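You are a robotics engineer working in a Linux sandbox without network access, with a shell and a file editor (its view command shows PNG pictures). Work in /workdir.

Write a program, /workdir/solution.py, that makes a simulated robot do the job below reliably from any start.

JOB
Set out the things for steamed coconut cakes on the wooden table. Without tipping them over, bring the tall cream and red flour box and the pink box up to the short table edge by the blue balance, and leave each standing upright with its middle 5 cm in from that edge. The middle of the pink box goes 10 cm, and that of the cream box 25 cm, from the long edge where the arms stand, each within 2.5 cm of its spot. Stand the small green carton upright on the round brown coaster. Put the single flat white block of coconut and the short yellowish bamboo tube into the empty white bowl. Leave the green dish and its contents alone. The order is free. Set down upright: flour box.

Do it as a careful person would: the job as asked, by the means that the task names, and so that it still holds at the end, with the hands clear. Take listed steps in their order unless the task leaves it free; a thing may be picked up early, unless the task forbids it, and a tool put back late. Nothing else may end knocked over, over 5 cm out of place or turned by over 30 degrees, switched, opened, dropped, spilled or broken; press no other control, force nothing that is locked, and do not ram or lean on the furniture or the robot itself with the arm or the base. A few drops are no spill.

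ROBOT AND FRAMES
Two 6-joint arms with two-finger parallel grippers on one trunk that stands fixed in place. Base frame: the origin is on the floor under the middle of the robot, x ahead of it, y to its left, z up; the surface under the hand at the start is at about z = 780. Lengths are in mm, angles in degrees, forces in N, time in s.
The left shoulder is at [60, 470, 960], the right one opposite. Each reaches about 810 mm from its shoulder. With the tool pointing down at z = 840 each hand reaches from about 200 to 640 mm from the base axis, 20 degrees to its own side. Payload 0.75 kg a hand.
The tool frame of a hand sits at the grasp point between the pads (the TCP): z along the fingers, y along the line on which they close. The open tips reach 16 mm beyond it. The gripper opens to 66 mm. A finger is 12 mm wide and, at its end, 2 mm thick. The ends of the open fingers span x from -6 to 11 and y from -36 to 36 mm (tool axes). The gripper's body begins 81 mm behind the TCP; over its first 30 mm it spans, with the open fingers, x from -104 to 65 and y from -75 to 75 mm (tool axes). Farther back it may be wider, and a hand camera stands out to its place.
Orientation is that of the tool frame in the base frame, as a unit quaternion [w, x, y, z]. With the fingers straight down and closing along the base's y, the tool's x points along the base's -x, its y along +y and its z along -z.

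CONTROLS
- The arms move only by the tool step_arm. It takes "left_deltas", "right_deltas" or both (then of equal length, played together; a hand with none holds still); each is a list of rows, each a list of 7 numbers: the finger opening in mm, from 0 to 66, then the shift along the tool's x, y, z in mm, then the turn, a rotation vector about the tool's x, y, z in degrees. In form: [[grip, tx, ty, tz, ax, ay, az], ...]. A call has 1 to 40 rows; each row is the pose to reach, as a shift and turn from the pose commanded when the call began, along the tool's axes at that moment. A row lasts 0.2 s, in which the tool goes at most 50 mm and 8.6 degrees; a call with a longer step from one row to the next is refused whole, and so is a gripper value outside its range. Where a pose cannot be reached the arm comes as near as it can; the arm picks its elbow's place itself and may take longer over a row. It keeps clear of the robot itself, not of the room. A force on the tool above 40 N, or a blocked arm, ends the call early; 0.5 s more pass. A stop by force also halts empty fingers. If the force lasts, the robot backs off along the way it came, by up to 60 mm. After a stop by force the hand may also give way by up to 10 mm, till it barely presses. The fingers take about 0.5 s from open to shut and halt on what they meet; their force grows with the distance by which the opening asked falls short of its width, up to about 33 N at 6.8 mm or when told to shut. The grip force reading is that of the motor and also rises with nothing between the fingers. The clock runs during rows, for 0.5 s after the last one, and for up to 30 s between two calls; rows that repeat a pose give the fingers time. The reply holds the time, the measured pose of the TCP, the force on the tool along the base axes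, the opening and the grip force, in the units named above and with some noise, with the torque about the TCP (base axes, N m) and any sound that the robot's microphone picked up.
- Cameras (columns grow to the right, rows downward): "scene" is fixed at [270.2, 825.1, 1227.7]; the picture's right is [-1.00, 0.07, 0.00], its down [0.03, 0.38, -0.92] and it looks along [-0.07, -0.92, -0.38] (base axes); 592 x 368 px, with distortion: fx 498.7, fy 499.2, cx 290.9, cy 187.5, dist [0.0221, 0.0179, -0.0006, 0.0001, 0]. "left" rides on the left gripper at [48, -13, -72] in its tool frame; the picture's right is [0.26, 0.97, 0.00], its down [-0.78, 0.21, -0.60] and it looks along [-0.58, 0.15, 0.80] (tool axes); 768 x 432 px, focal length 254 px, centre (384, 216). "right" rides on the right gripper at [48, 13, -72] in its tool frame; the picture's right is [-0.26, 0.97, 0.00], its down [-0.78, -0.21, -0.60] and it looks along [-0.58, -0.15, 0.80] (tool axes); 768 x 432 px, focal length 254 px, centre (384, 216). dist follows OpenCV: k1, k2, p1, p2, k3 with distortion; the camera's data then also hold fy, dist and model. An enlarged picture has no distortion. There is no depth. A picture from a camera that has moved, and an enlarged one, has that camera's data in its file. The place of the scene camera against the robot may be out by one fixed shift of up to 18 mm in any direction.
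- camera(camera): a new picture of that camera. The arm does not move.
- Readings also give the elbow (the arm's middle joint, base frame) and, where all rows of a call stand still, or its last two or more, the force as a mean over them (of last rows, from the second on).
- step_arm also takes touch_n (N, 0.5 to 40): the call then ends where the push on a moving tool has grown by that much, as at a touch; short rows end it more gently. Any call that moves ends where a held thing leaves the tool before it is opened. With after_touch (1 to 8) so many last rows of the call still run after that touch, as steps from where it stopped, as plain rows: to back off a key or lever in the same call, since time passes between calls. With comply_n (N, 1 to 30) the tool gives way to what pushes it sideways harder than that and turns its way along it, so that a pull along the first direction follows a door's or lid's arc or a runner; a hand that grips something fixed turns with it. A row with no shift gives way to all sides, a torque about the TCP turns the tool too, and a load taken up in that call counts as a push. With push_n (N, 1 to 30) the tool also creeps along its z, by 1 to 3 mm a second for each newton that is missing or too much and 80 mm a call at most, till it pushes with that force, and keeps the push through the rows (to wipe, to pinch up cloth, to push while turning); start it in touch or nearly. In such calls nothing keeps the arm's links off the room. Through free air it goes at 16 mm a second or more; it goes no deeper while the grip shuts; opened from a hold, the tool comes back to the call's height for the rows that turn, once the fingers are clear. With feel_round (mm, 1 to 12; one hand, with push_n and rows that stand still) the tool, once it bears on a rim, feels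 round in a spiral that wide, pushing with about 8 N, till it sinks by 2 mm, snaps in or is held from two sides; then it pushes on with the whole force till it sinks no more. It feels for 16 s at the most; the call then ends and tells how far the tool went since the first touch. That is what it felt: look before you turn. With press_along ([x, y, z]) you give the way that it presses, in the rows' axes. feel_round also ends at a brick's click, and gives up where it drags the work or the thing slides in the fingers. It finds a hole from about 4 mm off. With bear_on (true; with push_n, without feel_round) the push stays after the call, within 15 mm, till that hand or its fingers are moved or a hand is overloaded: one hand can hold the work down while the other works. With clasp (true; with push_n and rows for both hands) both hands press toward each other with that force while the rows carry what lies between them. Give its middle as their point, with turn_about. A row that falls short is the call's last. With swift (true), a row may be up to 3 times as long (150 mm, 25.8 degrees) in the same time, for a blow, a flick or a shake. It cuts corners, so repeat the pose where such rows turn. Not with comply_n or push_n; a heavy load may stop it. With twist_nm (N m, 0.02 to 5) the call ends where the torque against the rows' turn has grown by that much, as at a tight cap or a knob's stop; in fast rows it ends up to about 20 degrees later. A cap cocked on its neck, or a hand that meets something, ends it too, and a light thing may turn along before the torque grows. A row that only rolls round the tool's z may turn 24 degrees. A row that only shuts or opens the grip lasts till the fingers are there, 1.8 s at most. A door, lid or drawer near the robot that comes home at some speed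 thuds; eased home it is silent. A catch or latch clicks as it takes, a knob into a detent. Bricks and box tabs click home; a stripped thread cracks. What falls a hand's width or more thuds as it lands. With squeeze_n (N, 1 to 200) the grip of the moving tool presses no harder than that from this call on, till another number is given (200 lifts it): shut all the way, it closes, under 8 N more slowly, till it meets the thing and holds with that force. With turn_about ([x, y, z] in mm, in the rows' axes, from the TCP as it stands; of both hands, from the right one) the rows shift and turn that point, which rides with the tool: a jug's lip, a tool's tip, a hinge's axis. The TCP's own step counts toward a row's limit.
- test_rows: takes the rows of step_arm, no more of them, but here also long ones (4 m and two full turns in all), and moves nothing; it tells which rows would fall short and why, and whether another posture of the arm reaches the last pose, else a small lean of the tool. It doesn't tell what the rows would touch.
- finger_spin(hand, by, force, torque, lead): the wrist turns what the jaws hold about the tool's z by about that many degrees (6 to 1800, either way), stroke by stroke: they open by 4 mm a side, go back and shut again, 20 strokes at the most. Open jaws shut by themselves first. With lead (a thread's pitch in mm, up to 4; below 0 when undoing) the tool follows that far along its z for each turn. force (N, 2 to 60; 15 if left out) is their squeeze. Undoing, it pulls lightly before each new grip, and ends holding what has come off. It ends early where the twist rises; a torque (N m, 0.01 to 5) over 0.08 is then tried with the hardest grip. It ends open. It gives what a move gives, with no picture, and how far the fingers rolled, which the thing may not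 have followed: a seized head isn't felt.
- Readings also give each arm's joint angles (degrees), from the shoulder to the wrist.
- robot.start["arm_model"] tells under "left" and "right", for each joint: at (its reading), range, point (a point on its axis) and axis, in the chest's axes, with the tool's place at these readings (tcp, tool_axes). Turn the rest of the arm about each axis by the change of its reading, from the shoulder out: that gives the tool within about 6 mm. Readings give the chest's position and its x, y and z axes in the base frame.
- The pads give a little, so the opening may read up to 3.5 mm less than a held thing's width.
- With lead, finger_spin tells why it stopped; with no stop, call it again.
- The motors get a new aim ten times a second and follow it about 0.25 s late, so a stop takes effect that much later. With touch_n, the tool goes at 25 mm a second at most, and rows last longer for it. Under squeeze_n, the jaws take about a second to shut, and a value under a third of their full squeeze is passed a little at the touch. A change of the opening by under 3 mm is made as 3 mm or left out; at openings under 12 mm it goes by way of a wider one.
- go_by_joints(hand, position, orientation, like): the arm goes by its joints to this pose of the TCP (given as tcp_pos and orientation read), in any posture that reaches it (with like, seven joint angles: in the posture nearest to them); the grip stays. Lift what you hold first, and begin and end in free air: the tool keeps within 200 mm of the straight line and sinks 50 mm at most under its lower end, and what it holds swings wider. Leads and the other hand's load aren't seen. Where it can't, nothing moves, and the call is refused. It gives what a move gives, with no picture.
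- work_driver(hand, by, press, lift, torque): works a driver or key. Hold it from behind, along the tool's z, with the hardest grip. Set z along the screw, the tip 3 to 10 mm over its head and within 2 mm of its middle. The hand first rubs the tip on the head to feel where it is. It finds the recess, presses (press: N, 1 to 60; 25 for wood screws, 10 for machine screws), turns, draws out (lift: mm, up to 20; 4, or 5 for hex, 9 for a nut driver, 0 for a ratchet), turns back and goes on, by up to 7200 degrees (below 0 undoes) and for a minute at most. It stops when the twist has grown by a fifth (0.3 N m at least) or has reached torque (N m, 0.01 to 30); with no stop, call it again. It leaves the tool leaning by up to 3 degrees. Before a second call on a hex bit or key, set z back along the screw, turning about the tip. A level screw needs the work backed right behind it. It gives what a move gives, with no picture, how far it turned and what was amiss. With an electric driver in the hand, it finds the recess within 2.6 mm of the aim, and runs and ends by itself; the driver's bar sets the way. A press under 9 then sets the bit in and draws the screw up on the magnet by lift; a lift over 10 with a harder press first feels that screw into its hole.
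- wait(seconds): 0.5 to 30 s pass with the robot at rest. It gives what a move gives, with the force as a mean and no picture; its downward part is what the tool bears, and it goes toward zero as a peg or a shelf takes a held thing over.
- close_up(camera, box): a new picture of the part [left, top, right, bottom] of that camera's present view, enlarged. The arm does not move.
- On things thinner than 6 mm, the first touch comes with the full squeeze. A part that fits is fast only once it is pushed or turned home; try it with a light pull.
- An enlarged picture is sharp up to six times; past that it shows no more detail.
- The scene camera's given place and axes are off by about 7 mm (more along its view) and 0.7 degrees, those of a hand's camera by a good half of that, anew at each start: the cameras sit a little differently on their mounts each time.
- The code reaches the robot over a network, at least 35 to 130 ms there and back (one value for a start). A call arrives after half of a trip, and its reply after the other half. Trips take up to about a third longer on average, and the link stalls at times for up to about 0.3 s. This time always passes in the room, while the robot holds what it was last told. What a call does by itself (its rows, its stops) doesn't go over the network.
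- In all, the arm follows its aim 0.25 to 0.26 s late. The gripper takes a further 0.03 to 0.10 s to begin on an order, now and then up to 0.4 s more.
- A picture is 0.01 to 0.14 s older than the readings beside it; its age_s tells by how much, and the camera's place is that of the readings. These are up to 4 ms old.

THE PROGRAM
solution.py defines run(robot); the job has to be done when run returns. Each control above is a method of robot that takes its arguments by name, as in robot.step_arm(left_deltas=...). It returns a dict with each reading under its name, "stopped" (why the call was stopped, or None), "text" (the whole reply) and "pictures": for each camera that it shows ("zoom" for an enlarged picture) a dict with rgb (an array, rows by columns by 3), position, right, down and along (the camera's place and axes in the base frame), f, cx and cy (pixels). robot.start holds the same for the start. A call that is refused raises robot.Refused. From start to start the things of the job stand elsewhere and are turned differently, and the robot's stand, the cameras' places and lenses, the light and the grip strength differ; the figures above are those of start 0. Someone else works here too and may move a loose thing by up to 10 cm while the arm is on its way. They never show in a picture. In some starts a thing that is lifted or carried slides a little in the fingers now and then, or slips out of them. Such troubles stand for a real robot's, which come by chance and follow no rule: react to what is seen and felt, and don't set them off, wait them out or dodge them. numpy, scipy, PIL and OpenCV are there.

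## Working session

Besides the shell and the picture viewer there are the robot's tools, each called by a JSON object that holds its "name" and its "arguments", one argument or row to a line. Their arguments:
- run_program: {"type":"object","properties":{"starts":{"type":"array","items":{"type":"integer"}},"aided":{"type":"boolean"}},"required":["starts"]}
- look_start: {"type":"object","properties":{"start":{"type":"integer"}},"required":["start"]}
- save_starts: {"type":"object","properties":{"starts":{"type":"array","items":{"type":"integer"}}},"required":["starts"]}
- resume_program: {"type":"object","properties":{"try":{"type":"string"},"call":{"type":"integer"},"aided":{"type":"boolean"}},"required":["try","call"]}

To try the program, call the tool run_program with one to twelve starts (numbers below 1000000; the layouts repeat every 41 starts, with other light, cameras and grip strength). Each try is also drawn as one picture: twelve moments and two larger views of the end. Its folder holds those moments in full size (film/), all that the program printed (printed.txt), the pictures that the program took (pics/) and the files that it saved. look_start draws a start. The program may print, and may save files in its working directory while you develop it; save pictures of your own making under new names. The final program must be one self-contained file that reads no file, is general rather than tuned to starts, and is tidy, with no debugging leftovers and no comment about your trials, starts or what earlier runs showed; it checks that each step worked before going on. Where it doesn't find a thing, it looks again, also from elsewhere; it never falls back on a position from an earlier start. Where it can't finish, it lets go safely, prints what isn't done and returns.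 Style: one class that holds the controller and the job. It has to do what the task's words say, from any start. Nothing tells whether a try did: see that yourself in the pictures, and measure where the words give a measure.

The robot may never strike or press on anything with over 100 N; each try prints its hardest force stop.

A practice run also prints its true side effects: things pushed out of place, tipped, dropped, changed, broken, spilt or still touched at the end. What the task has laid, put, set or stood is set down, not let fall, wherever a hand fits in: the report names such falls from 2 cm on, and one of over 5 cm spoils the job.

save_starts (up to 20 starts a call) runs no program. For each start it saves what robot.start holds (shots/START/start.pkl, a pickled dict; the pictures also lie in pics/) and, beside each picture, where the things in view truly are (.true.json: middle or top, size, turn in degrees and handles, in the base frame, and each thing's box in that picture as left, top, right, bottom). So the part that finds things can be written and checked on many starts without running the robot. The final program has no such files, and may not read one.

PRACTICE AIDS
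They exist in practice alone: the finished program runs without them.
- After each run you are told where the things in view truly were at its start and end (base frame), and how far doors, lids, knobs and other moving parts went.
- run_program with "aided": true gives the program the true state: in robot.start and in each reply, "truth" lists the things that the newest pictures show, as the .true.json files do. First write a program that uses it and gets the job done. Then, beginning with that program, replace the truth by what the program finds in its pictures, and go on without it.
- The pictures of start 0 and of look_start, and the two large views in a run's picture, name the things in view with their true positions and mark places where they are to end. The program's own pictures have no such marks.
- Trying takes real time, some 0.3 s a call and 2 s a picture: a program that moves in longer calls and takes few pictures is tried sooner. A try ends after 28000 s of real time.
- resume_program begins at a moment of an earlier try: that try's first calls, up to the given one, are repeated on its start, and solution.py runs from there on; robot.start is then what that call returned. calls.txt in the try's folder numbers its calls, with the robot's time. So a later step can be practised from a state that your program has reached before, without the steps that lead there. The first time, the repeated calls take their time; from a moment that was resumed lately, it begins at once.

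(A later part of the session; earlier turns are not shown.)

View /workdir/view/sc0.png

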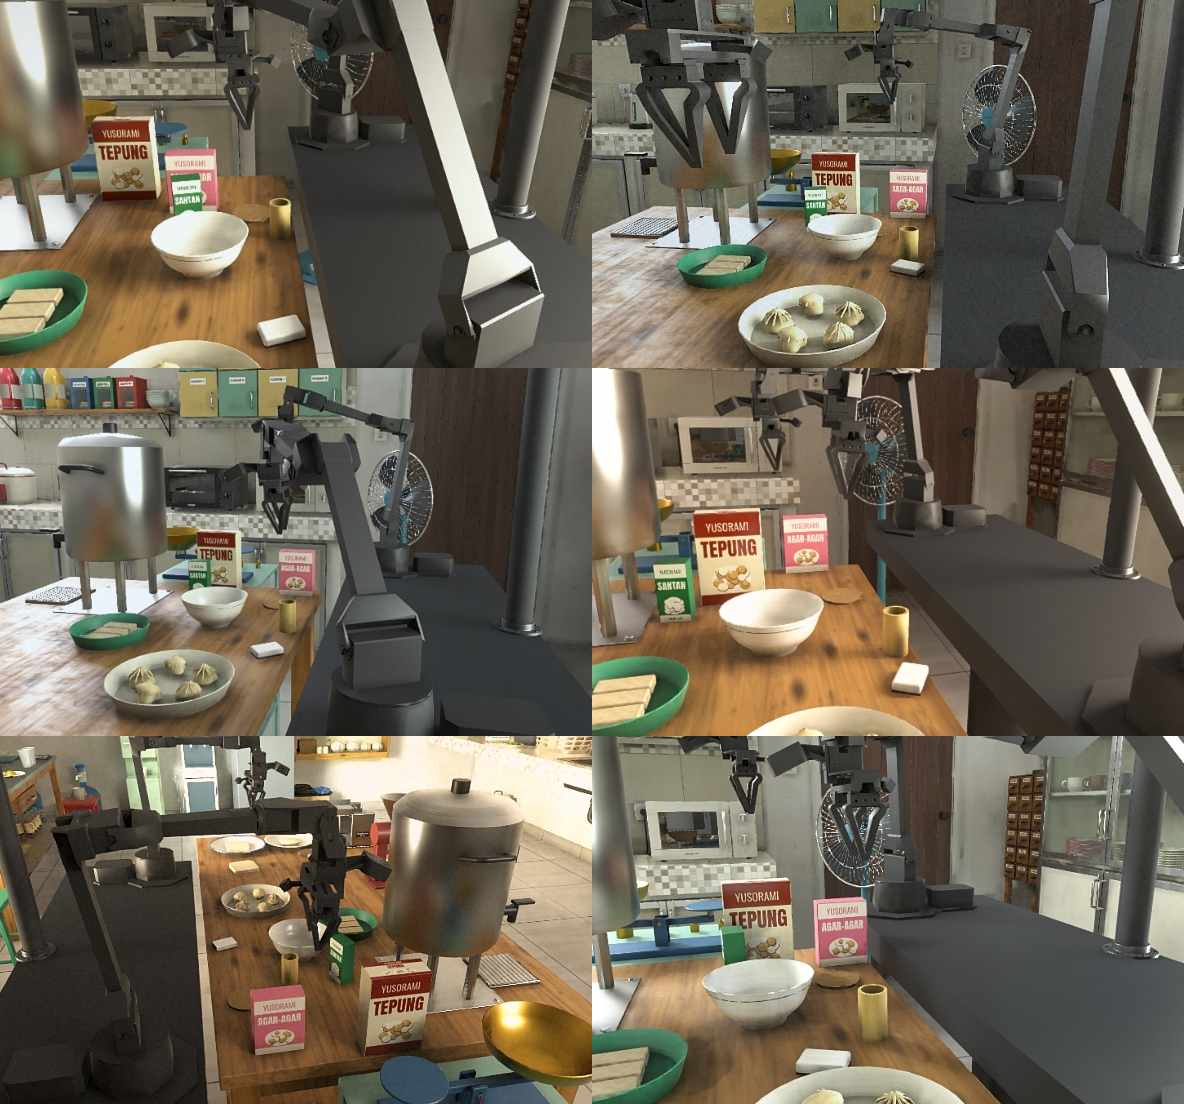

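View /workdir/view/sc6.png

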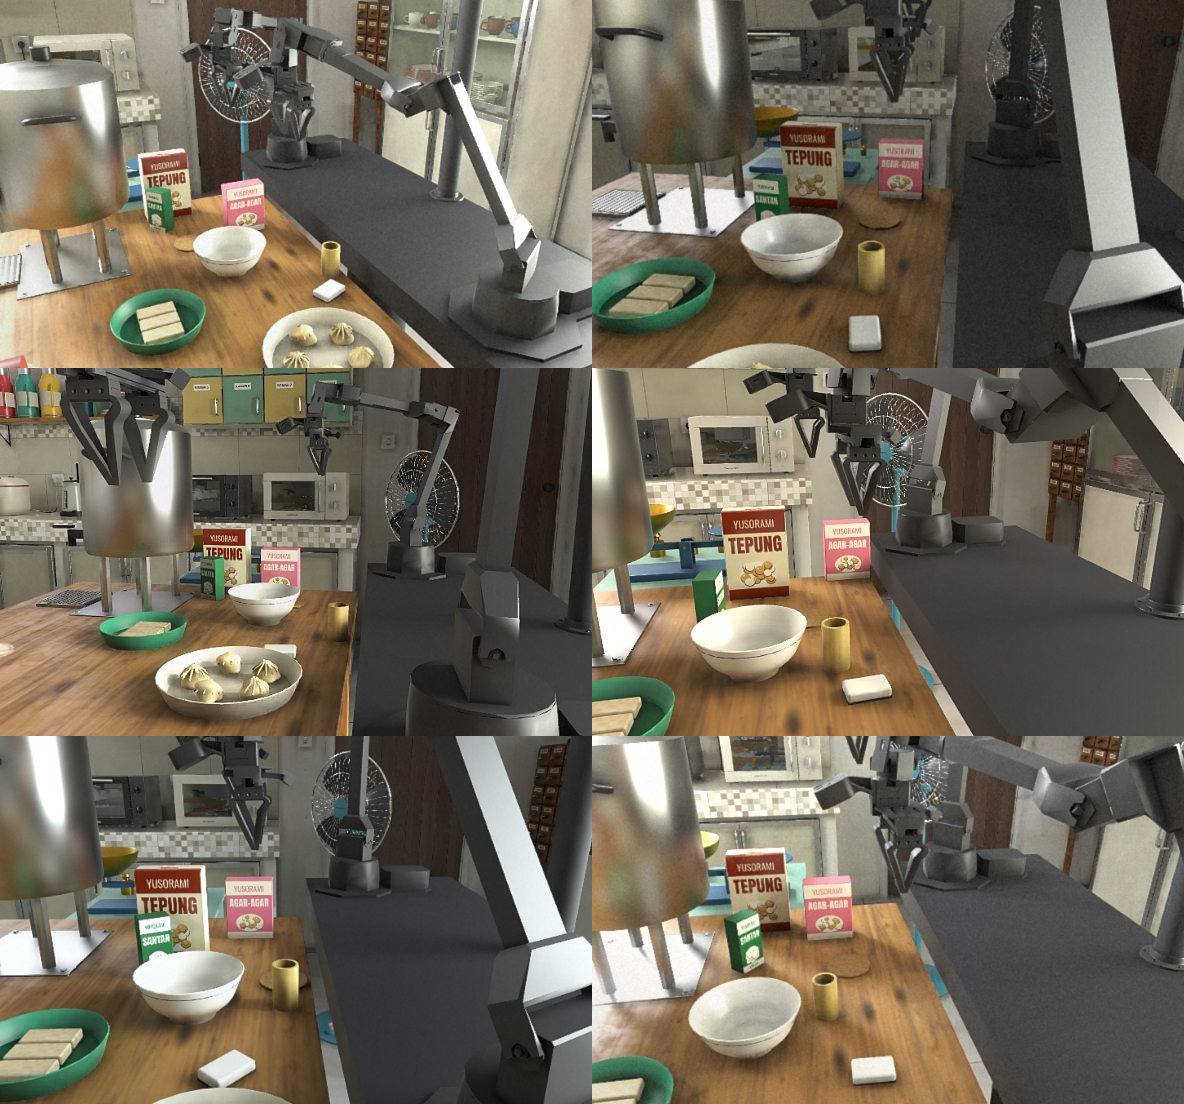

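View /workdir/view/sc12.png

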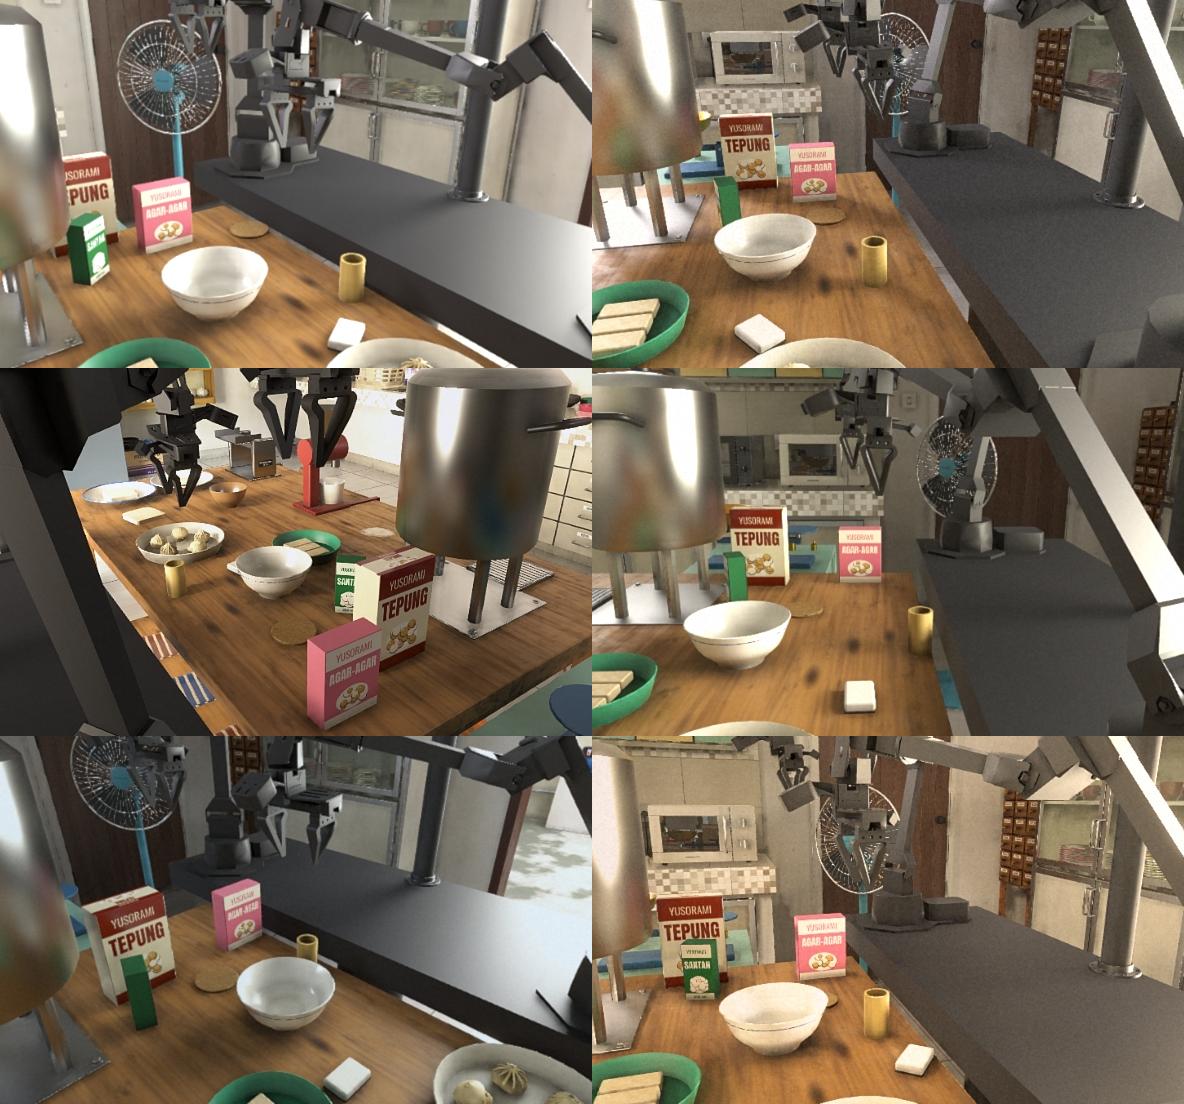

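```bash
cd /workdir; python3 -c "
import cv2, numpy as np
for k in range(0,20,4):
    rows=[np.hstack([cv2.imread(f'shots/{s}/pics/000_right.png'),cv2.imread(f'shots/{s}/pics/000_left.png')]) for s in range(k,k+4)]
    cv2.imwrite(f'view/h{k}.png',np.vstack(rows))
import json
for s in range(20):
    th={}
    for c in ['scene','left','right']:
        for t in json.load(open(f'shots/{s}/pics/000_{c}.true.json'))['things']:
            th.setdefault(t['name'],t)
    for n in ['wooden table','dumpling tray','market balance','bread slice','coffee bean bowl']:
        if n in th: print(s,{k:v for k,v in th[n].items() if k!='box'})
"
```

```text
1 {'name': 'wooden table', 'top': [625.0, 300.0, 780.0], 'size': [790.0, 1440.0], 'yaw': 0.0}
1 {'name': 'dumpling tray', 'centre': [370.0, 236.0, 796.0], 'size': [220.0, 209.0, 31.0], 'yaw': 0.0, 'tilt': 0, 'foot_top_z': [780.0, 811.0]}
1 {'name': 'bread slice', 'centre': [370.0, 630.0, 787.0], 'corners': [[402.0, 680.0, 787.0], [320.0, 663.0, 789.0], [333.0, 578.0, 790.0], [425.0, 597.0, 790.0]], 'top_z': 793.0}
1 {'name': 'coffee bean bowl', 'centre': [630.0, 580.0, 811.0], 'size': [120.0, 114.0, 61.0], 'yaw': 0.0, 'tilt': 0, 'foot_top_z': [780.0, 841.0]}
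2 {'name': 'wooden table', 'top': [675.0, 350.0, 780.0], 'size': [790.0, 1440.0], 'yaw': 0.0}
2 {'name': 'dumpling tray', 'centre': [420.0, 297.0, 796.0], 'size': [220.0, 209.0, 31.0], 'yaw': 0.0, 'tilt': 0, 'foot_top_z': [780.0, 811.0]}
3 {'name': 'market balance', 'centre': [670.0, -500.0, 802.0], 'size': [300.0, 100.0, 85.0], 'yaw': 0.0, 'tilt': 0, 'foot_top_z': [760.0, 845.0]}
4 {'name': 'dumpling tray', 'centre': [370.0, 287.0, 796.0], 'size': [220.0, 209.0, 31.0], 'yaw': 0.0, 'tilt': 0, 'foot_top_z': [780.0, 811.0]}
4 {'name': 'bread slice', 'centre': [370.0, 630.0, 787.0], 'corners': [[402.0, 680.0, 787.0], [320.0, 663.0, 789.0], [333.0, 578.0, 790.0], [425.0, 597.0, 790.0]], 'top_z': 793.0}
4 {'name': 'coffee bean bowl', 'centre': [630.0, 580.0, 811.0], 'size': [120.0, 114.0, 61.0], 'yaw': 0.0, 'tilt': 0, 'foot_top_z': [780.0, 841.0]}
5 {'name': 'dumpling tray', 'centre': [370.0, 300.0, 796.0], 'size': [220.0, 209.0, 31.0], 'yaw': 0.0, 'tilt': 0, 'foot_top_z': [780.0, 811.0]}
7 {'name': 'wooden table', 'top': [625.0, 400.0, 780.0], 'size': [790.0, 1440.0], 'yaw': 0.0}
8 {'name': 'wooden table', 'top': [625.0, 300.0, 780.0], 'size': [790.0, 1440.0], 'yaw': 0.0}
8 {'name': 'dumpling tray', 'centre': [370.0, 235.0, 796.0], 'size': [220.0, 209.0, 31.0], 'yaw': 0.0, 'tilt': 0, 'foot_top_z': [780.0, 811.0]}
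8 {'name': 'bread slice', 'centre': [370.0, 630.0, 787.0], 'corners': [[402.0, 680.0, 787.0], [320.0, 663.0, 789.0], [333.0, 578.0, 790.0], [425.0, 597.0, 790.0]], 'top_z': 793.0}
8 {'name': 'coffee bean bowl', 'centre': [630.0, 580.0, 811.0], 'size': [120.0, 114.0, 61.0], 'yaw': 0.0, 'tilt': 0, 'foot_top_z': [780.0, 841.0]}
9 {'name': 'dumpling tray', 'centre': [370.0, 292.0, 796.0], 'size': [220.0, 209.0, 31.0], 'yaw': 0.0, 'tilt': 0, 'foot_top_z': [780.0, 811.0]}
11 {'name': 'wooden table', 'top': [625.0, 300.0, 780.0], 'size': [790.0, 1440.0], 'yaw': 0.0}
12 {'name': 'wooden table', 'top': [625.0, 350.0, 780.0], 'size': [790.0, 1440.0], 'yaw': 0.0}
12 {'name': 'dumpling tray', 'centre': [370.0, 320.0, 796.0], 'size': [220.0, 209.0, 31.0], 'yaw': 0.0, 'tilt': 0, 'foot_top_z': [780.0, 811.0]}
13 {'name': 'wooden table', 'top': [625.0, 300.0, 780.0], 'size': [790.0, 1440.0], 'yaw': 0.0}
14 {'name': 'wooden table', 'top': [675.0, 300.0, 780.0], 'size': [790.0, 1440.0], 'yaw': 0.0}
14 {'name': 'dumpling tray', 'centre': [420.0, 344.0, 796.0], 'size': [220.0, 209.0, 31.0], 'yaw': 0.0, 'tilt': 0, 'foot_top_z': [780.0, 811.0]}
16 {'name': 'wooden table', 'top': [625.0, 350.0, 780.0], 'size': [790.0, 1440.0], 'yaw': 0.0}
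17 {'name': 'dumpling tray', 'centre': [370.0, 326.0, 796.0], 'size': [220.0, 209.0, 31.0], 'yaw': 0.0, 'tilt': 0, 'foot_top_z': [780.0, 811.0]}
18 {'name': 'wooden table', 'top': [625.0, 400.0, 780.0], 'size': [790.0, 1440.0], 'yaw': 0.0}
```

View /workdir/view/h0.png

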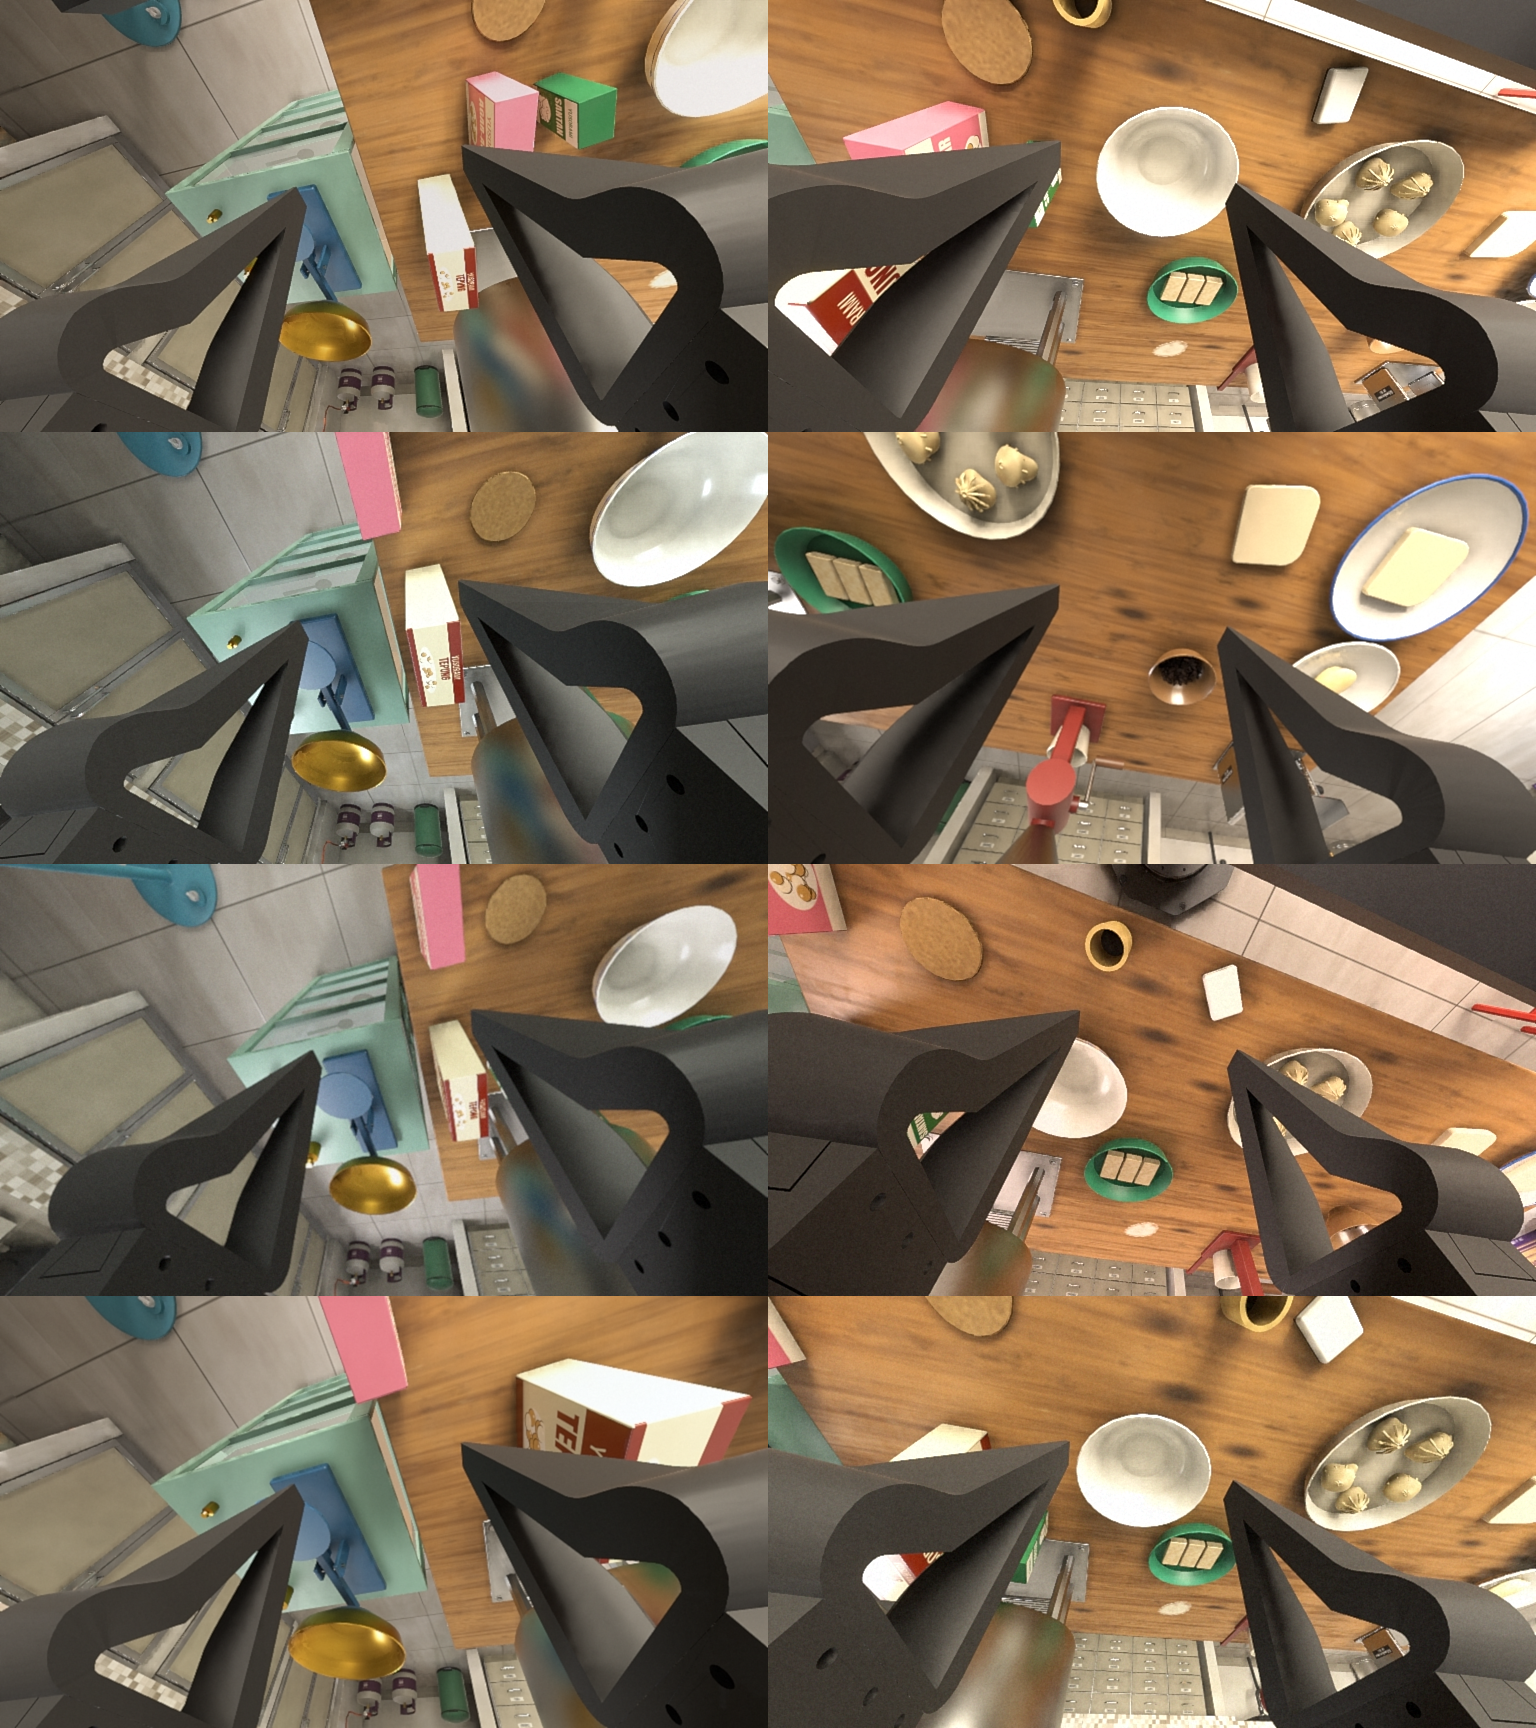

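{"name": "save_starts", "arguments": {
  "starts": [20,21,22,23,24,25,26,27,28,29,30,31,32,33,34,35,36,37,38,39]
}}

```text
shots/20: start.pkl, pics/000_scene.true.json, pics/000_right.true.json, pics/000_left.true.json
shots/21: start.pkl, pics/000_scene.true.json, pics/000_right.true.json, pics/000_left.true.json
shots/22: start.pkl, pics/000_scene.true.json, pics/000_right.true.json, pics/000_left.true.json
shots/23: start.pkl, pics/000_scene.true.json, pics/000_right.true.json, pics/000_left.true.json
shots/24: start.pkl, pics/000_scene.true.json, pics/000_right.true.json, pics/000_left.true.json
shots/25: start.pkl, pics/000_scene.true.json, pics/000_right.true.json, pics/000_left.true.json
shots/26: start.pkl, pics/000_scene.true.json, pics/000_right.true.json, pics/000_left.true.json
shots/27: start.pkl, pics/000_scene.true.json, pics/000_right.true.json, pics/000_left.true.json
shots/28: start.pkl, pics/000_scene.true.json, pics/000_right.true.json, pics/000_left.true.json
shots/29: start.pkl, pics/000_scene.true.json, pics/000_right.true.json, pics/000_left.true.json
shots/30: start.pkl, pics/000_scene.true.json, pics/000_right.true.json, pics/000_left.true.json
shots/31: start.pkl, pics/000_scene.true.json, pics/000_right.true.json, pics/000_left.true.json
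shots/32: start.pkl, pics/000_scene.true.json, pics/000_right.true.json, pics/000_left.true.json
shots/33: start.pkl, pics/000_scene.true.json, pics/000_right.true.json, pics/000_left.true.json
shots/34: start.pkl, pics/000_scene.true.json, pics/000_right.true.json, pics/000_left.true.json
shots/35: start.pkl, pics/000_scene.true.json, pics/000_right.true.json, pics/000_left.true.json
shots/36: start.pkl, pics/000_scene.true.json, pics/000_right.true.json, pics/000_left.true.json
shots/37: start.pkl, pics/000_scene.true.json, pics/000_right.true.json, pics/000_left.true.json
shots/38: start.pkl, pics/000_scene.true.json, pics/000_right.true.json, pics/000_left.true.json
shots/39: start.pkl, pics/000_scene.true.json, pics/000_right.true.json, pics/000_left.true.json
```

{"name": "save_starts", "arguments": {
  "starts": [40,41,42,44,82,85]
}}

```text
shots/40: start.pkl, pics/000_scene.true.json, pics/000_right.true.json, pics/000_left.true.json
shots/41: start.pkl, pics/000_scene.true.json, pics/000_right.true.json, pics/000_left.true.json
shots/42: start.pkl, pics/000_scene.true.json, pics/000_right.true.json, pics/000_left.true.json
shots/44: start.pkl, pics/000_scene.true.json, pics/000_right.true.json, pics/000_left.true.json
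shots/82: start.pkl, pics/000_scene.true.json, pics/000_right.true.json, pics/000_left.true.json
shots/85: start.pkl, pics/000_scene.true.json, pics/000_right.true.json, pics/000_left.true.json
```

{"name": "look_start", "arguments": {
  "start": 3
}}

```text
clock: 0.0
left_tcp_pos: [348.8, 62.6, 1035.2]
left_orientation: [-0.004, 0.0, 1.0, 0.006]
left_force: [0.8, 0.7, -0.2]
left_moment: [-0.01, 0.02, -0.02]
left_gripper_width: 65.9
left_gripper_force: 0.0
left_joint angles: [54.7, 31.2, 0.0, 49.3, 0.0, 100.3, 54.6]
left_elbow: [179.0, 300.9, 1186.2]
right_tcp_pos: [438.3, -323.5, 1037.7]
right_orientation: [-0.005, -0.001, 1.0, -0.003]
right_force: [0.8, 1.2, -0.7]
right_moment: [0.03, -0.01, -0.02]
right_gripper_width: 65.9
right_gripper_force: 0.0
right_joint angles: [21.2, 9.5, 0.0, 82.2, -0.1, 89.0, 21.0]
right_elbow: [160.9, -431.0, 1246.1]
chest position: [-0.1, -0.2, 959.9]
chest axes: [[1.0, 0.0, 0.0], [0.0, 1.0, 0.0], [0.0, 0.0, 1.0]]
pictures: runs/004_start3/pics/000_scene.png, runs/004_start3/pics/000_right.png, runs/004_start3/pics/000_left.png
```

```bash
cd /workdir; ls; ls runs; python3 -c "
import json,pickle,os
for s in list(range(20,41))+[41,42,44,82,85]:
    th={}
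    for c in ['scene','left','right']:
        for t in json.load(open(f'shots/{s}/pics/000_{c}.true.json'))['things']:
            th.setdefault(t['name'],t)
    d=pickle.load(open(f'shots/{s}/start.pkl','rb'))
    o=f'{s} L{[round(v) for v in d[\"left_tcp_pos\"]]} R{[round(v) for v in d[\"right_tcp_pos\"]]} '
    for n in ['rice flour box','jelly powder box','coconut milk carton','coaster','coconut piece','egg bowl','bamboo tube','tempeh dish','dumpling tray','balance weight plate','wooden table']:
        t=th.get(n)
        if t: 
            c=t.get('centre',t.get('top'))
            o+=f' {n.split()[-1][:4]}({c[0]:.0f},{c[1]:.0f}'+(f',{t[\"yaw\"]:.0f})' if n in ('rice flour box','jelly powder box','coconut milk carton','wooden table') else ')')
    print(o)
"
```

```text
pics
runs
shots
start0
view
004_start3
20 L[396, 470, 1093] R[286, -439, 1098]  box(548,-420,0) box(417,-413,0) cart(602,-326,-16) coas(423,-254) piec(352,58) bowl(446,-74) tube(331,-247) tray(420,232) plat(560,-600) tabl(675,300,0)
21 L[350, 58, 1036] R[314, -276, 1077]  box(567,-303,0) box(307,-230,0) cart(583,-86,-159) coas(362,-118) piec(242,277) bowl(370,113) tube(221,61) dish(610,228) plat(510,-500)
22 L[348, 64, 1035] R[300, -188, 1085]  box(562,-100,0) box(487,-181,0) cart(545,-29,-150) coas(312,-73) piec(332,244) bowl(490,132) tube(402,4) dish(660,252)
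23 L[288, 37, 1092] R[299, -190, 1105]  box(509,-216,0) box(288,-213,0) cart(571,-28,-88) coas(363,-99) piec(456,320) bowl(490,153) tube(342,54) tabl(675,350,0)
24 L[289, 24, 1036] R[332, -255, 1109]  box(491,-256,0) box(296,-246,0) cart(555,-77,8) coas(394,-145) piec(235,178) bowl(440,65) tube(237,-48) dish(610,185) plat(510,-500)
25 L[335, 115, 1037] R[330, -128, 1037]  box(575,-267,0) box(449,-136,0) cart(634,135,-87) coas(525,37) piec(522,335) bowl(511,200) tube(315,169) plat(510,-450)
26 L[290, -9, 1035] R[368, -418, 1110]  box(425,-416,0) box(275,-429,0) cart(429,-278,-167) coas(248,-215) piec(434,-3) bowl(464,-141) tube(353,-19) tray(370,245) plat(510,-600) tabl(625,300,0)
27 L[330, 128, 1037] R[320, -151, 1037]  box(528,-58,0) box(281,-143,0) cart(520,38,168) coas(346,16) piec(236,274) bowl(440,190) tube(310,262) dish(610,310) plat(510,-500)
28 L[344, 84, 1037] R[311, -170, 1071]  box(525,-284,0) box(379,-260,0) cart(542,32,-170) coas(253,-40) piec(401,302) bowl(384,173) tube(242,96) dish(610,280)
29 L[323, 147, 1063] R[327, -135, 1037]  box(494,-225,0) box(287,-53,0) cart(628,88,-3) coas(423,-98) piec(312,331) bowl(395,139) tube(231,107) plat(510,-450)
30 L[289, 23, 1036] R[284, -212, 1124]  box(547,-239,0) box(278,-225,0) cart(557,-155,130) coas(251,-82) piec(285,213) bowl(422,48) tube(299,47) dish(610,150) tray(370,360)
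31 L[290, 5, 1035] R[323, -266, 1119]  box(526,-326,0) box(365,-274,0) cart(624,-51,57) coas(420,-72) piec(435,200) bowl(490,90) tube(313,-43) tabl(675,300,0)
32 L[289, 30, 1036] R[368, -340, 1085]  box(485,-354,0) box(338,-275,0) cart(579,-83,-107) coas(463,-150) piec(522,254) bowl(433,24) tube(287,-6) plat(510,-550)
33 L[397, 471, 1111] R[319, -309, 1116]  box(549,-382,0) box(294,-323,0) cart(540,-159,-76) coas(423,-189) piec(508,97) bowl(490,-27) tube(326,-137) tray(420,303) tabl(675,300,0)
34 L[290, -15, 1036] R[348, -357, 1117]  box(462,-287,0) box(275,-366,0) cart(584,-212,114) coas(393,-178) piec(345,133) bowl(367,-7) tube(240,21) dish(610,105) tray(370,315) plat(510,-550) tabl(625,350,0)
35 L[290, 2, 1036] R[307, -337, 1118]  box(506,-339,0) box(264,-225,0) cart(526,-196,102) coas(382,-156) piec(405,170) bowl(440,4) tube(254,48) dish(610,124) tray(370,334) plat(510,-600)
36 L[290, 10, 1035] R[312, -280, 1141]  box(515,-368,0) box(348,-378,0) cart(467,-169,-177) coas(365,-86) piec(292,229) bowl(440,61) tube(285,43) dish(610,181) plat(510,-550)
37 L[339, 103, 1037] R[292, -200, 1125]  box(461,-250,0) box(260,-87,0) cart(569,-21,-171) coas(288,7) piec(306,224) bowl(494,150) tube(373,121) dish(664,270)
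38 L[288, 28, 1036] R[384, -272, 1066]  box(516,-201,0) box(363,-264,0) cart(539,-37,56) coas(333,-93) piec(534,261) bowl(451,101) tube(246,93) plat(510,-550) tabl(625,350,0)
39 L[290, 9, 1035] R[300, -292, 1162]  box(408,-306,0) box(251,-273,0) cart(548,-123,178) coas(345,-99) piec(284,184) bowl(405,50) tube(272,64) dish(575,170) tabl(625,300,0)
40 L[290, -10, 1037] R[352, -298, 1088]  box(466,-321,0) box(256,-327,0) cart(560,-143,-122) coas(282,-126) piec(240,207) bowl(440,37) tube(315,2) dish(610,157) plat(510,-500) tabl(625,400,0)
41 L[289, 19, 1035] R[293, -199, 1131]  box(555,-237,0) box(407,-155,0) cart(408,-66,10) coas(284,-122) piec(245,268) bowl(369,85) tube(230,-26) dish(610,206) tabl(625,400,0)
42 L[396, 470, 1090] R[330, -360, 1096]  box(472,-383,0) box(279,-420,0) cart(500,-269,-165) coas(354,-267) piec(248,-23) bowl(391,-103) tube(251,-85) tray(370,236) plat(510,-600) tabl(625,300,0)
44 L[288, 38, 1086] R[287, -208, 1126]  box(537,-164,0) box(380,-328,0) cart(631,-87,174) coas(326,-126) piec(284,225) bowl(465,70) tube(281,130)
82 L[350, 54, 1035] R[349, -231, 1038]  box(555,-237,0) box(407,-155,0) cart(408,-66,10) coas(284,-122) piec(245,268) bowl(369,85) tube(230,-26) dish(610,206) tray(370,416) plat(510,-500)
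85 L[344, 83, 1036] R[280, -217, 1130]  box(537,-164,0) box(380,-328,0) cart(631,-87,174) coas(326,-126) piec(284,225) bowl(465,70) tube(281,130) dish(660,202) tray(420,412)
```

View /workdir/runs/004_start3/pics/000_scene.png

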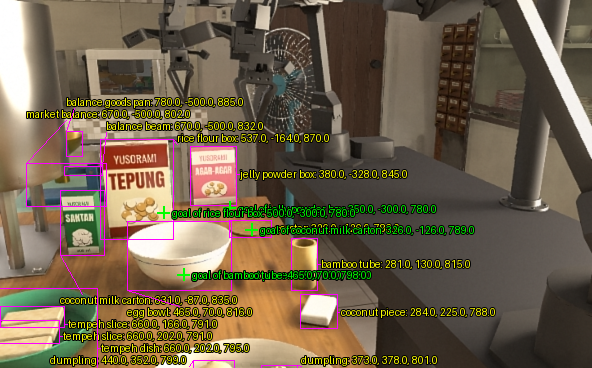

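```bash
cd /workdir; cat > solution.py <<'EOF'
import pickle, time
import numpy as np
from scipy.spatial.transform import Rotation as Rot

def q2R(q): return Rot.from_quat([q[1], q[2], q[3], q[0]]).as_matrix()
DOWN = np.diag([-1., 1., -1.])
def ori(az=0, tilt=0, spin=0):
    return Rot.from_euler('z', az, degrees=True).as_matrix() @ Rot.from_euler('y', -tilt, degrees=True).as_matrix() @ DOWN @ Rot.from_euler('z', spin, degrees=True).as_matrix()

def run(robot):
    log = []
    s = robot.start
    cmd = {h: (np.array(s[h+'_tcp_pos']), q2R(s[h+'_orientation'])) for h in ('left', 'right')}
    def move(h, p, R, grip):
        p0, R0 = cmd[h]
        d = R0.T @ (np.array(p, float) - p0)
        w = Rot.from_matrix(R0.T @ R).as_rotvec(degrees=True)
        n = int(max(2, np.ceil(np.linalg.norm(d)/25), np.ceil(np.linalg.norm(w)/6)))
        rows = [[grip, *(d*(i+1)/n), *(w*(i+1)/n)] for i in range(n)]
        rows += [rows[-1]]*2
        t = time.time()
        r = robot.step_arm(**{h+'_deltas': [[float(v) for v in x] for x in rows]})
        cmd[h] = (np.array(p, float), R)
        e = Rot.from_matrix(q2R(r[h+'_orientation']) @ R.T).as_rotvec(degrees=True)
        print(h, p, 'err', np.round(np.array(r[h+'_tcp_pos'])-p, 1), np.round(e, 2), 'F', r[h+'_force'], 'clock', r['clock'], r['stopped'], list(r.get('pictures', {})), round(time.time()-t, 2))
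        log.append(('move', h, np.array(p, float), R, r))
        return r
    def look(c):
        t = time.time()
        r = robot.camera(camera=c)
        print('cam', c, round(time.time()-t, 2), r.get('clock'), list(r))
        log.append(('cam', c, None, None, r))
        return r
    r = move('left', [280, 250, 1150], ori(0, 0), 0)
    print(r['text'])
    r = look('left'); print(r['text'])
    move('right', [280, -250, 1150], ori(0, 0), 0); look('right')
    move('right', [280, -250, 1180], ori(0, -20), 0); look('right')
    move('right', [330, -150, 1150], ori(30, -15), 0); look('right')
    move('right', [400, -300, 1120], ori(0, -20), 66); look('right')
    move('right', [380, -328, 960], ori(0, 0), 66); look('right')
    r = robot.close_up(camera='scene', box=[150, 0, 400, 200]); print(r['text']); log.append(('zoom', 'scene', None, None, r))
    move('right', [400, -300, 1060], ori(0, 0), 66)
    move('right', [500, -164, 1020], ori(0, 20), 66); look('right')
    move('right', [350, -250, 1100], ori(0, 0), 66); look('right')
    move('left', [300, 150, 1130], ori(-20, -20), 0); look('left')
    move('left', [284, 225, 900], ori(-20, 0), 66); look('left')
    move('left', [420, 100, 950], ori(-40, 15), 66); look('left')
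    try:
        r = robot.test_rows(left_deltas=[[66, 0, 0, 900, 0, 0, 0]]); print(r['text'], list(r))
    except robot.Refused as e:
        print('refused', e)
    look('scene')
    pickle.dump(log, open('log.pkl', 'wb'))
EOF
```

```text
(no output)
```

{"name": "run_program", "arguments": {
  "starts": [3],
  "aided": true
}}

```text
start 3: the program ran to its end; ended at 28 s after 26 calls; force stops 0; side effects: none; picture: runs/005_start3/film.png
truly, at the start (base frame, mm): jelly powder box middle [380.0, -328.0, 845.0], turned 0.0 degrees; rice flour box middle [537.0, -164.0, 870.0], turned 0.0 degrees; coconut milk carton middle [631.0, -87.0, 835.0], turned 174.0 degrees; coaster middle [326.0, -126.0, 783.0], turned 85.0 degrees; coconut piece middle [284.0, 225.0, 788.0], turned 61.0 degrees; egg bowl middle [465.0, 70.0, 816.0], turned 90.0 degrees; bamboo tube middle [281.0, 130.0, 815.0], turned 14.0 degrees; balance weight plate middle [560.0, -500.0, 861.0], turned to 0.0 degrees (shut 0.0, open 12.0); balance beam middle [670.0, -500.0, 832.0], turned to -0.0 degrees (shut 0.0, open 7.0); market balance middle [670.0, -500.0, 802.0], turned 0.0 degrees; dumpling middle [440.0, 352.0, 799.0], turned 0.0 degrees; dumpling middle [373.0, 378.0, 801.0], turned -13.0 degrees; balance goods pan middle [780.0, -500.0, 885.0], turned to 0.0 degrees (shut 0.0, open 12.0); tempeh slice middle [660.0, 166.0, 791.0], turned 0.0 degrees; tempeh slice middle [660.0, 202.0, 791.0], turned 0.0 degrees; tempeh dish middle [660.0, 202.0, 795.0], turned 0.0 degrees
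truly, at the end (base frame, mm): jelly powder box middle [380.0, -328.0, 845.0], turned 0.0 degrees; wooden table top [675.0, 400.0, 780.0], turned 0.0 degrees; rice flour box middle [537.0, -164.0, 870.0], turned 0.0 degrees; coconut milk carton middle [631.0, -87.0, 835.0], turned 174.0 degrees; coaster middle [326.0, -126.0, 783.0], turned 85.0 degrees; coconut piece middle [284.0, 225.0, 788.0], turned 61.0 degrees; egg bowl middle [465.0, 70.0, 816.0], turned 90.0 degrees; bamboo tube middle [281.0, 130.0, 815.0], turned 14.0 degrees; tempeh slice middle [660.0, 166.0, 791.0], turned 0.0 degrees; dumpling middle [440.0, 352.0, 799.0], turned 0.0 degrees; tempeh slice middle [660.0, 202.0, 791.0], turned 0.0 degrees; tempeh dish middle [660.0, 202.0, 795.0], turned 0.0 degrees; tempeh slice middle [660.0, 238.0, 791.0], turned 0.0 degrees; dumpling middle [373.0, 378.0, 801.0], turned -13.0 degrees; dumpling tray middle [420.0, 412.0, 796.0], turned 0.0 degrees; balance weight plate middle [560.0, -500.0, 861.0], turned to 0.0 degrees (shut 0.0, open 12.0)
truly, parts that move: balance weight plate turns from 0 (shut) to 12 (open) degrees: 0 at the start, 0 to 0 on the way, 0 at the end; balance beam turns from 0 (shut) to 7 (open) degrees: -0 at the start, -0 to -0 on the way, -0 at the end; balance goods pan turns from 0 (shut) to 12 (open) degrees: 0 at the start, 0 to 0 on the way, 0 at the end
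f: [220.0, -130.0]
chest position: [-0.1, -0.2, 959.9]
chest axes: [[1.0, 0.0, 0.0], [0.0, 1.0, 0.0], [0.0, 0.0, 1.0]]
cam left 0.92 None ['stopped', 'text', 'taken', 'truth', 'pictures']
taken
right [280, -250, 1150] err [ 1.3  1.3 -7.7] [-1.15  0.57  0.11] F [0.6, 0.5, -8.5] clock 5.8 None [] 4.86
cam right 1.37 None ['stopped', 'text', 'taken', 'truth', 'pictures']
right [280, -250, 1180] err [-3.7 -0.7 -1.5] [ 0.13 -1.94  0.09] F [-12.9, -9.1, -14.5] clock 7.6 None [] 3.8
cam right 0.97 None ['stopped', 'text', 'taken', 'truth', 'pictures']
right [330, -150, 1150] err [-37.5 -68.9  17.3] [ -0.1    1.53 -20.66] F [-12.8, -12.1, -13.7] clock 8.8 None [] 2.61
cam right 0.73 None ['stopped', 'text', 'taken', 'truth', 'pictures']
right [400, -300, 1120] err [-87.8 -81.5  12.1] [ -0.09   2.46 -19.75] F [15.2, 4.1, 10.1] clock 11.3 None [] 4.42
cam right 1.2 None ['stopped', 'text', 'taken', 'truth', 'pictures']
right [380, -328, 960] err [-103.8  -72.4   14.9] [  0.23   2.3  -20.17] F [12.3, 2.6, 2.8] clock 13.7 None [] 4.61
cam right 0.94 None ['stopped', 'text', 'taken', 'truth', 'pictures']
1.88 times; it has an f, cx and cy of its own
right [400, -300, 1060] err [-95.5 -83.   14.8] [  0.35   1.5  -20.15] F [-8.9, -4.7, -9.3] clock 15.8 None [] 4.12
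right [500, -164, 1020] err [ -57.  -126.    11.6] [-2.000e-02  1.970e+00 -2.047e+01] F [-11.6, -7.9, -3.4] clock 18.2 None [] 3.35
cam right 1.33 None ['stopped', 'text', 'taken', 'truth', 'pictures']
right [350, -250, 1100] err [-68.5 -66.9  13.4] [ -0.46   1.73 -20.17] F [10.8, 6.5, 5.7] clock 20.9 None [] 4.25
cam right 0.75 None ['stopped', 'text', 'taken', 'truth', 'pictures']
left [300, 150, 1130] err [-2.3 11.4  4.7] [-0.67 -2.3   1.93] F [-13.9, 16.4, -14.9] clock 22.5 None [] 3.42
cam left 0.96 None ['stopped', 'text', 'taken', 'truth', 'pictures']
left [284, 225, 900] err [ 1.5  5.3 -1.9] [-0.09 -1.15  1.24] F [9.4, -12.3, -2.0] clock 25.6 None [] 5.29
cam left 1.18 None ['stopped', 'text', 'taken', 'truth', 'pictures']
left [420, 100, 950] err [ 1.6 10.7  8.1] [-1.02 -1.69  1.77] F [-13.5, 12.6, -3.6] clock 28.2 None [] 5.11
cam left 0.94 None ['stopped', 'text', 'taken', 'truth', 'pictures']
left hand would fall short: row 1 (row 1: joint 2 at its end (1 is at the shoulder); short by 571.0 mm and 0.0 degrees; no clear posture reaches the last pose from here) ['stopped', 'text', 'left hand would fall short', 'truth', 'pictures']
cam scene 0.84 None ['stopped', 'text', 'taken', 'truth', 'pictures']
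```

```bash
cd /workdir; ls -R runs/005_start3 | head -60; cat runs/005_start3/calls.txt | cut -c1-200; python3 -c "
import pickle
L=pickle.load(open('runs/005_start3/log.pkl','rb'))
for i in (0,6,8): print(L[i][:3]); print(L[i][4]['text']); print(list(L[i][4]))
for e in L:
    if e[0]=='zoom': print(e[4]['text'], {k:(v if k!='rgb' else v.shape) for k,v in e[4]['pictures']['zoom'].items()})
print({k:(v if k!='rgb' else v.shape) for k,v in L[1][4]['pictures']['left'].items()})
"
```

```text
runs/005_start3:
calls.txt
film
film.png
log.pkl
pics
printed.txt
solution.py

runs/005_start3/film:
00_0s.png
01_6s.png
02_6s.png
03_11s.png
04_11s.png
05_18s.png
06_18s.png
07_26s.png
08_26s.png
09_28s.png
10_28s.png
11_28s.png

runs/005_start3/pics:
000_left.json
000_left.png
000_right.json
000_right.png
000_scene.json
000_scene.png
002_left.json
002_left.png
005_right.json
005_right.png
007_right.json
007_right.png
009_right.json
009_right.png
012_right.json
012_right.png
014_right.json
014_right.png
015_zoom.json
015_zoom.png
019_right.json
019_right.png
021_right.json
021_right.png
023_left.json
023_left.png
026_left.json
026_left.png
028_left.json
028_left.png
030_scene.json
030_scene.png
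1 3.0 s step_arm
2 3.0 s camera
3 5.8 s step_arm
4 5.9 s camera
5 7.6 s step_arm
6 7.6 s camera
7 8.8 s step_arm
8 8.9 s camera
9 11.3 s step_arm
10 11.3 s camera
11 13.7 s step_arm
12 13.8 s camera
13 13.9 s close_up
14 15.8 s step_arm
15 18.2 s step_arm
16 18.3 s camera
17 20.9 s step_arm
18 20.9 s camera
19 22.5 s step_arm
20 22.6 s camera
21 25.6 s step_arm
22 25.6 s camera
23 28.2 s step_arm
24 28.3 s camera
25 28.4 s test_rows
26 28.4 s camera
('move', 'left', array([ 280.,  250., 1150.]))
clock: 3.0
left_tcp_pos: [281.8, 248.7, 1148.1]
left_orientation: [-0.003, 0.001, 1.0, 0.0]
left_force: [7.0, -8.2, 3.7]
left_mean force: [9.01, -9.83, 8.04]
left_moment: [-0.19, -0.36, 0.06]
left_gripper_width: 0.0
left_gripper_force: 26.0
left_joint angles: [44.8, -6.3, 0.0, 80.2, 0.4, 106.4, 44.7]
left_elbow: [79.0, 451.9, 1265.0]
right_tcp_pos: [438.3, -323.5, 1037.8]
right_orientation: [-0.004, -0.001, 1.0, -0.004]
right_force: [-1.2, -0.8, -1.3]
right_mean force: [-1.17, -0.98, -1.18]
right_moment: [0.11, -0.13, 0.01]
right_gripper_width: 65.9
right_gripper_force: 0.1
right_joint angles: [21.2, 9.5, 0.0, 82.1, -0.1, 89.0, 21.0]
right_elbow: [160.9, -431.0, 1246.1]
left joints allow a turn about the tool's z of: [220.0, -130.0]
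chest position: [-0.1, -0.2, 959.9]
chest axes: [[1.0, 0.0, 0.0], [0.0, 1.0, 0.0], [0.0, 0.0, 1.0]]
['stopped', 'text', 'clock', 'left_tcp_pos', 'left_orientation', 'left_force', 'left_mean force', 'left_moment', 'left_gripper_width', 'left_gripper_force', 'left_joint angles', 'left_elbow', 'right_tcp_pos', 'right_orientation', 'right_force', 'right_mean force', 'right_moment', 'right_gripper_width', 'right_gripper_force', 'right_joint angles', 'right_elbow', "left joints allow a turn about the tool's z of", 'chest position', 'chest axes', 'truth', 'pictures']
('move', 'right', array([ 330., -150., 1150.]))
clock: 8.8
left_tcp_pos: [281.0, 249.6, 1148.3]
left_orientation: [-0.003, 0.001, 1.0, -0.001]
left_force: [7.7, -8.6, 6.9]
left_moment: [0.13, 0.08, 0.06]
left_gripper_width: 0.0
left_gripper_force: 25.4
left_joint angles: [44.7, -6.5, 0.0, 80.4, 0.4, 106.4, 44.7]
left_elbow: [78.1, 452.1, 1265.1]
right_tcp_pos: [292.5, -218.9, 1167.3]
right_orientation: [-0.143, -0.081, 0.986, -0.008]
right_force: [-12.8, -12.1, -13.7]
right_moment: [0.11, -0.06, -0.03]
right_gripper_width: 0.0
right_gripper_force: 23.1
right_joint angles: [41.9, 9.9, 0.0, 57.9, 11.2, 125.5, 37.9]
right_elbow: [141.9, -395.9, 1245.0]
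right hand out of reach, approached as far as the arm can: row 3 (row 3: joint 5 at its end (1 is at the shoulder); short by 19.0 mm and 5.0 degrees)
right joints allow a turn about the tool's z of: [130.0, -210.0]
chest position: [-0.1, -0.2, 959.9]
chest axes: [[1.0, 0.0, 0.0], [0.0, 1.0, 0.0], [0.0, 0.0, 1.0]]
['stopped', 'text', 'clock', 'left_tcp_pos', 'left_orientation', 'left_force', 'left_moment', 'left_gripper_width', 'left_gripper_force', 'left_joint angles', 'left_elbow', 'right_tcp_pos', 'right_orientation', 'right_force', 'right_moment', 'right_gripper_width', 'right_gripper_force', 'right_joint angles', 'right_elbow', 'right hand out of reach, approached as far as the arm can', "right joints allow a turn about the tool's z of", 'chest position', 'chest axes', 'truth', 'pictures']
('move', 'right', array([ 400., -300., 1120.]))
clock: 11.3
left_tcp_pos: [280.9, 249.8, 1148.3]
left_orientation: [-0.003, 0.0, 1.0, -0.001]
left_force: [6.8, -6.8, 6.2]
left_mean force: [6.5, -7.92, 5.7]
left_moment: [0.13, 0.03, 0.03]
left_gripper_width: 0.0
left_gripper_force: 25.2
left_joint angles: [44.7, -6.6, 0.0, 80.5, 0.4, 106.4, 44.7]
left_elbow: [78.1, 453.0, 1265.1]
right_tcp_pos: [312.2, -381.5, 1132.1]
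right_orientation: [-0.192, 0.169, 0.966, 0.029]
right_force: [15.2, 4.1, 10.1]
right_mean force: [14.94, 3.29, 9.2]
right_moment: [-0.03, 0.36, 0.08]
right_gripper_width: 65.9
right_gripper_force: 0.1
right_joint angles: [11.2, -4.5, 0.0, 84.4, 12.6, 119.3, 35.4]
right_elbow: [95.1, -463.0, 1263.9]
right joints allow a turn about the tool's z of: [140.0, -210.0]
chest position: [-0.1, -0.2, 959.9]
chest axes: [[1.0, 0.0, 0.0], [0.0, 1.0, 0.0], [0.0, 0.0, 1.0]]
['stopped', 'text', 'clock', 'left_tcp_pos', 'left_orientation', 'left_force', 'left_mean force', 'left_moment', 'left_gripper_width', 'left_gripper_force', 'left_joint angles', 'left_elbow', 'right_tcp_pos', 'right_orientation', 'right_force', 'right_mean force', 'right_moment', 'right_gripper_width', 'right_gripper_force', 'right_joint angles', 'right_elbow', "right joints allow a turn about the tool's z of", 'chest position', 'chest axes', 'truth', 'pictures']
1.88 times; it has an f, cx and cy of its own {'position': array([ 462.5,  801.9, 1137.6]), 'right': array([-0.9734,  0.2291,  0.    ]), 'down': array([ 0.0636,  0.2703, -0.9607]), 'along': array([-0.2201, -0.9351, -0.2777]), 'f': 935.2, 'cx': 325.7, 'cy': 349.8, 'age_s': 0.103, 'rgb': (373, 592, 3)}
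{'position': array([ 234.7,  236.1, 1221. ]), 'right': array([-2.543e-01,  9.672e-01,  4.000e-04]), 'down': array([0.7808, 0.2052, 0.5901]), 'along': array([ 0.5707,  0.1503, -0.8073]), 'f': 254.5, 'cx': 384.0, 'cy': 216.0, 'age_s': 0.037, 'rgb': (432, 768, 3)}
```

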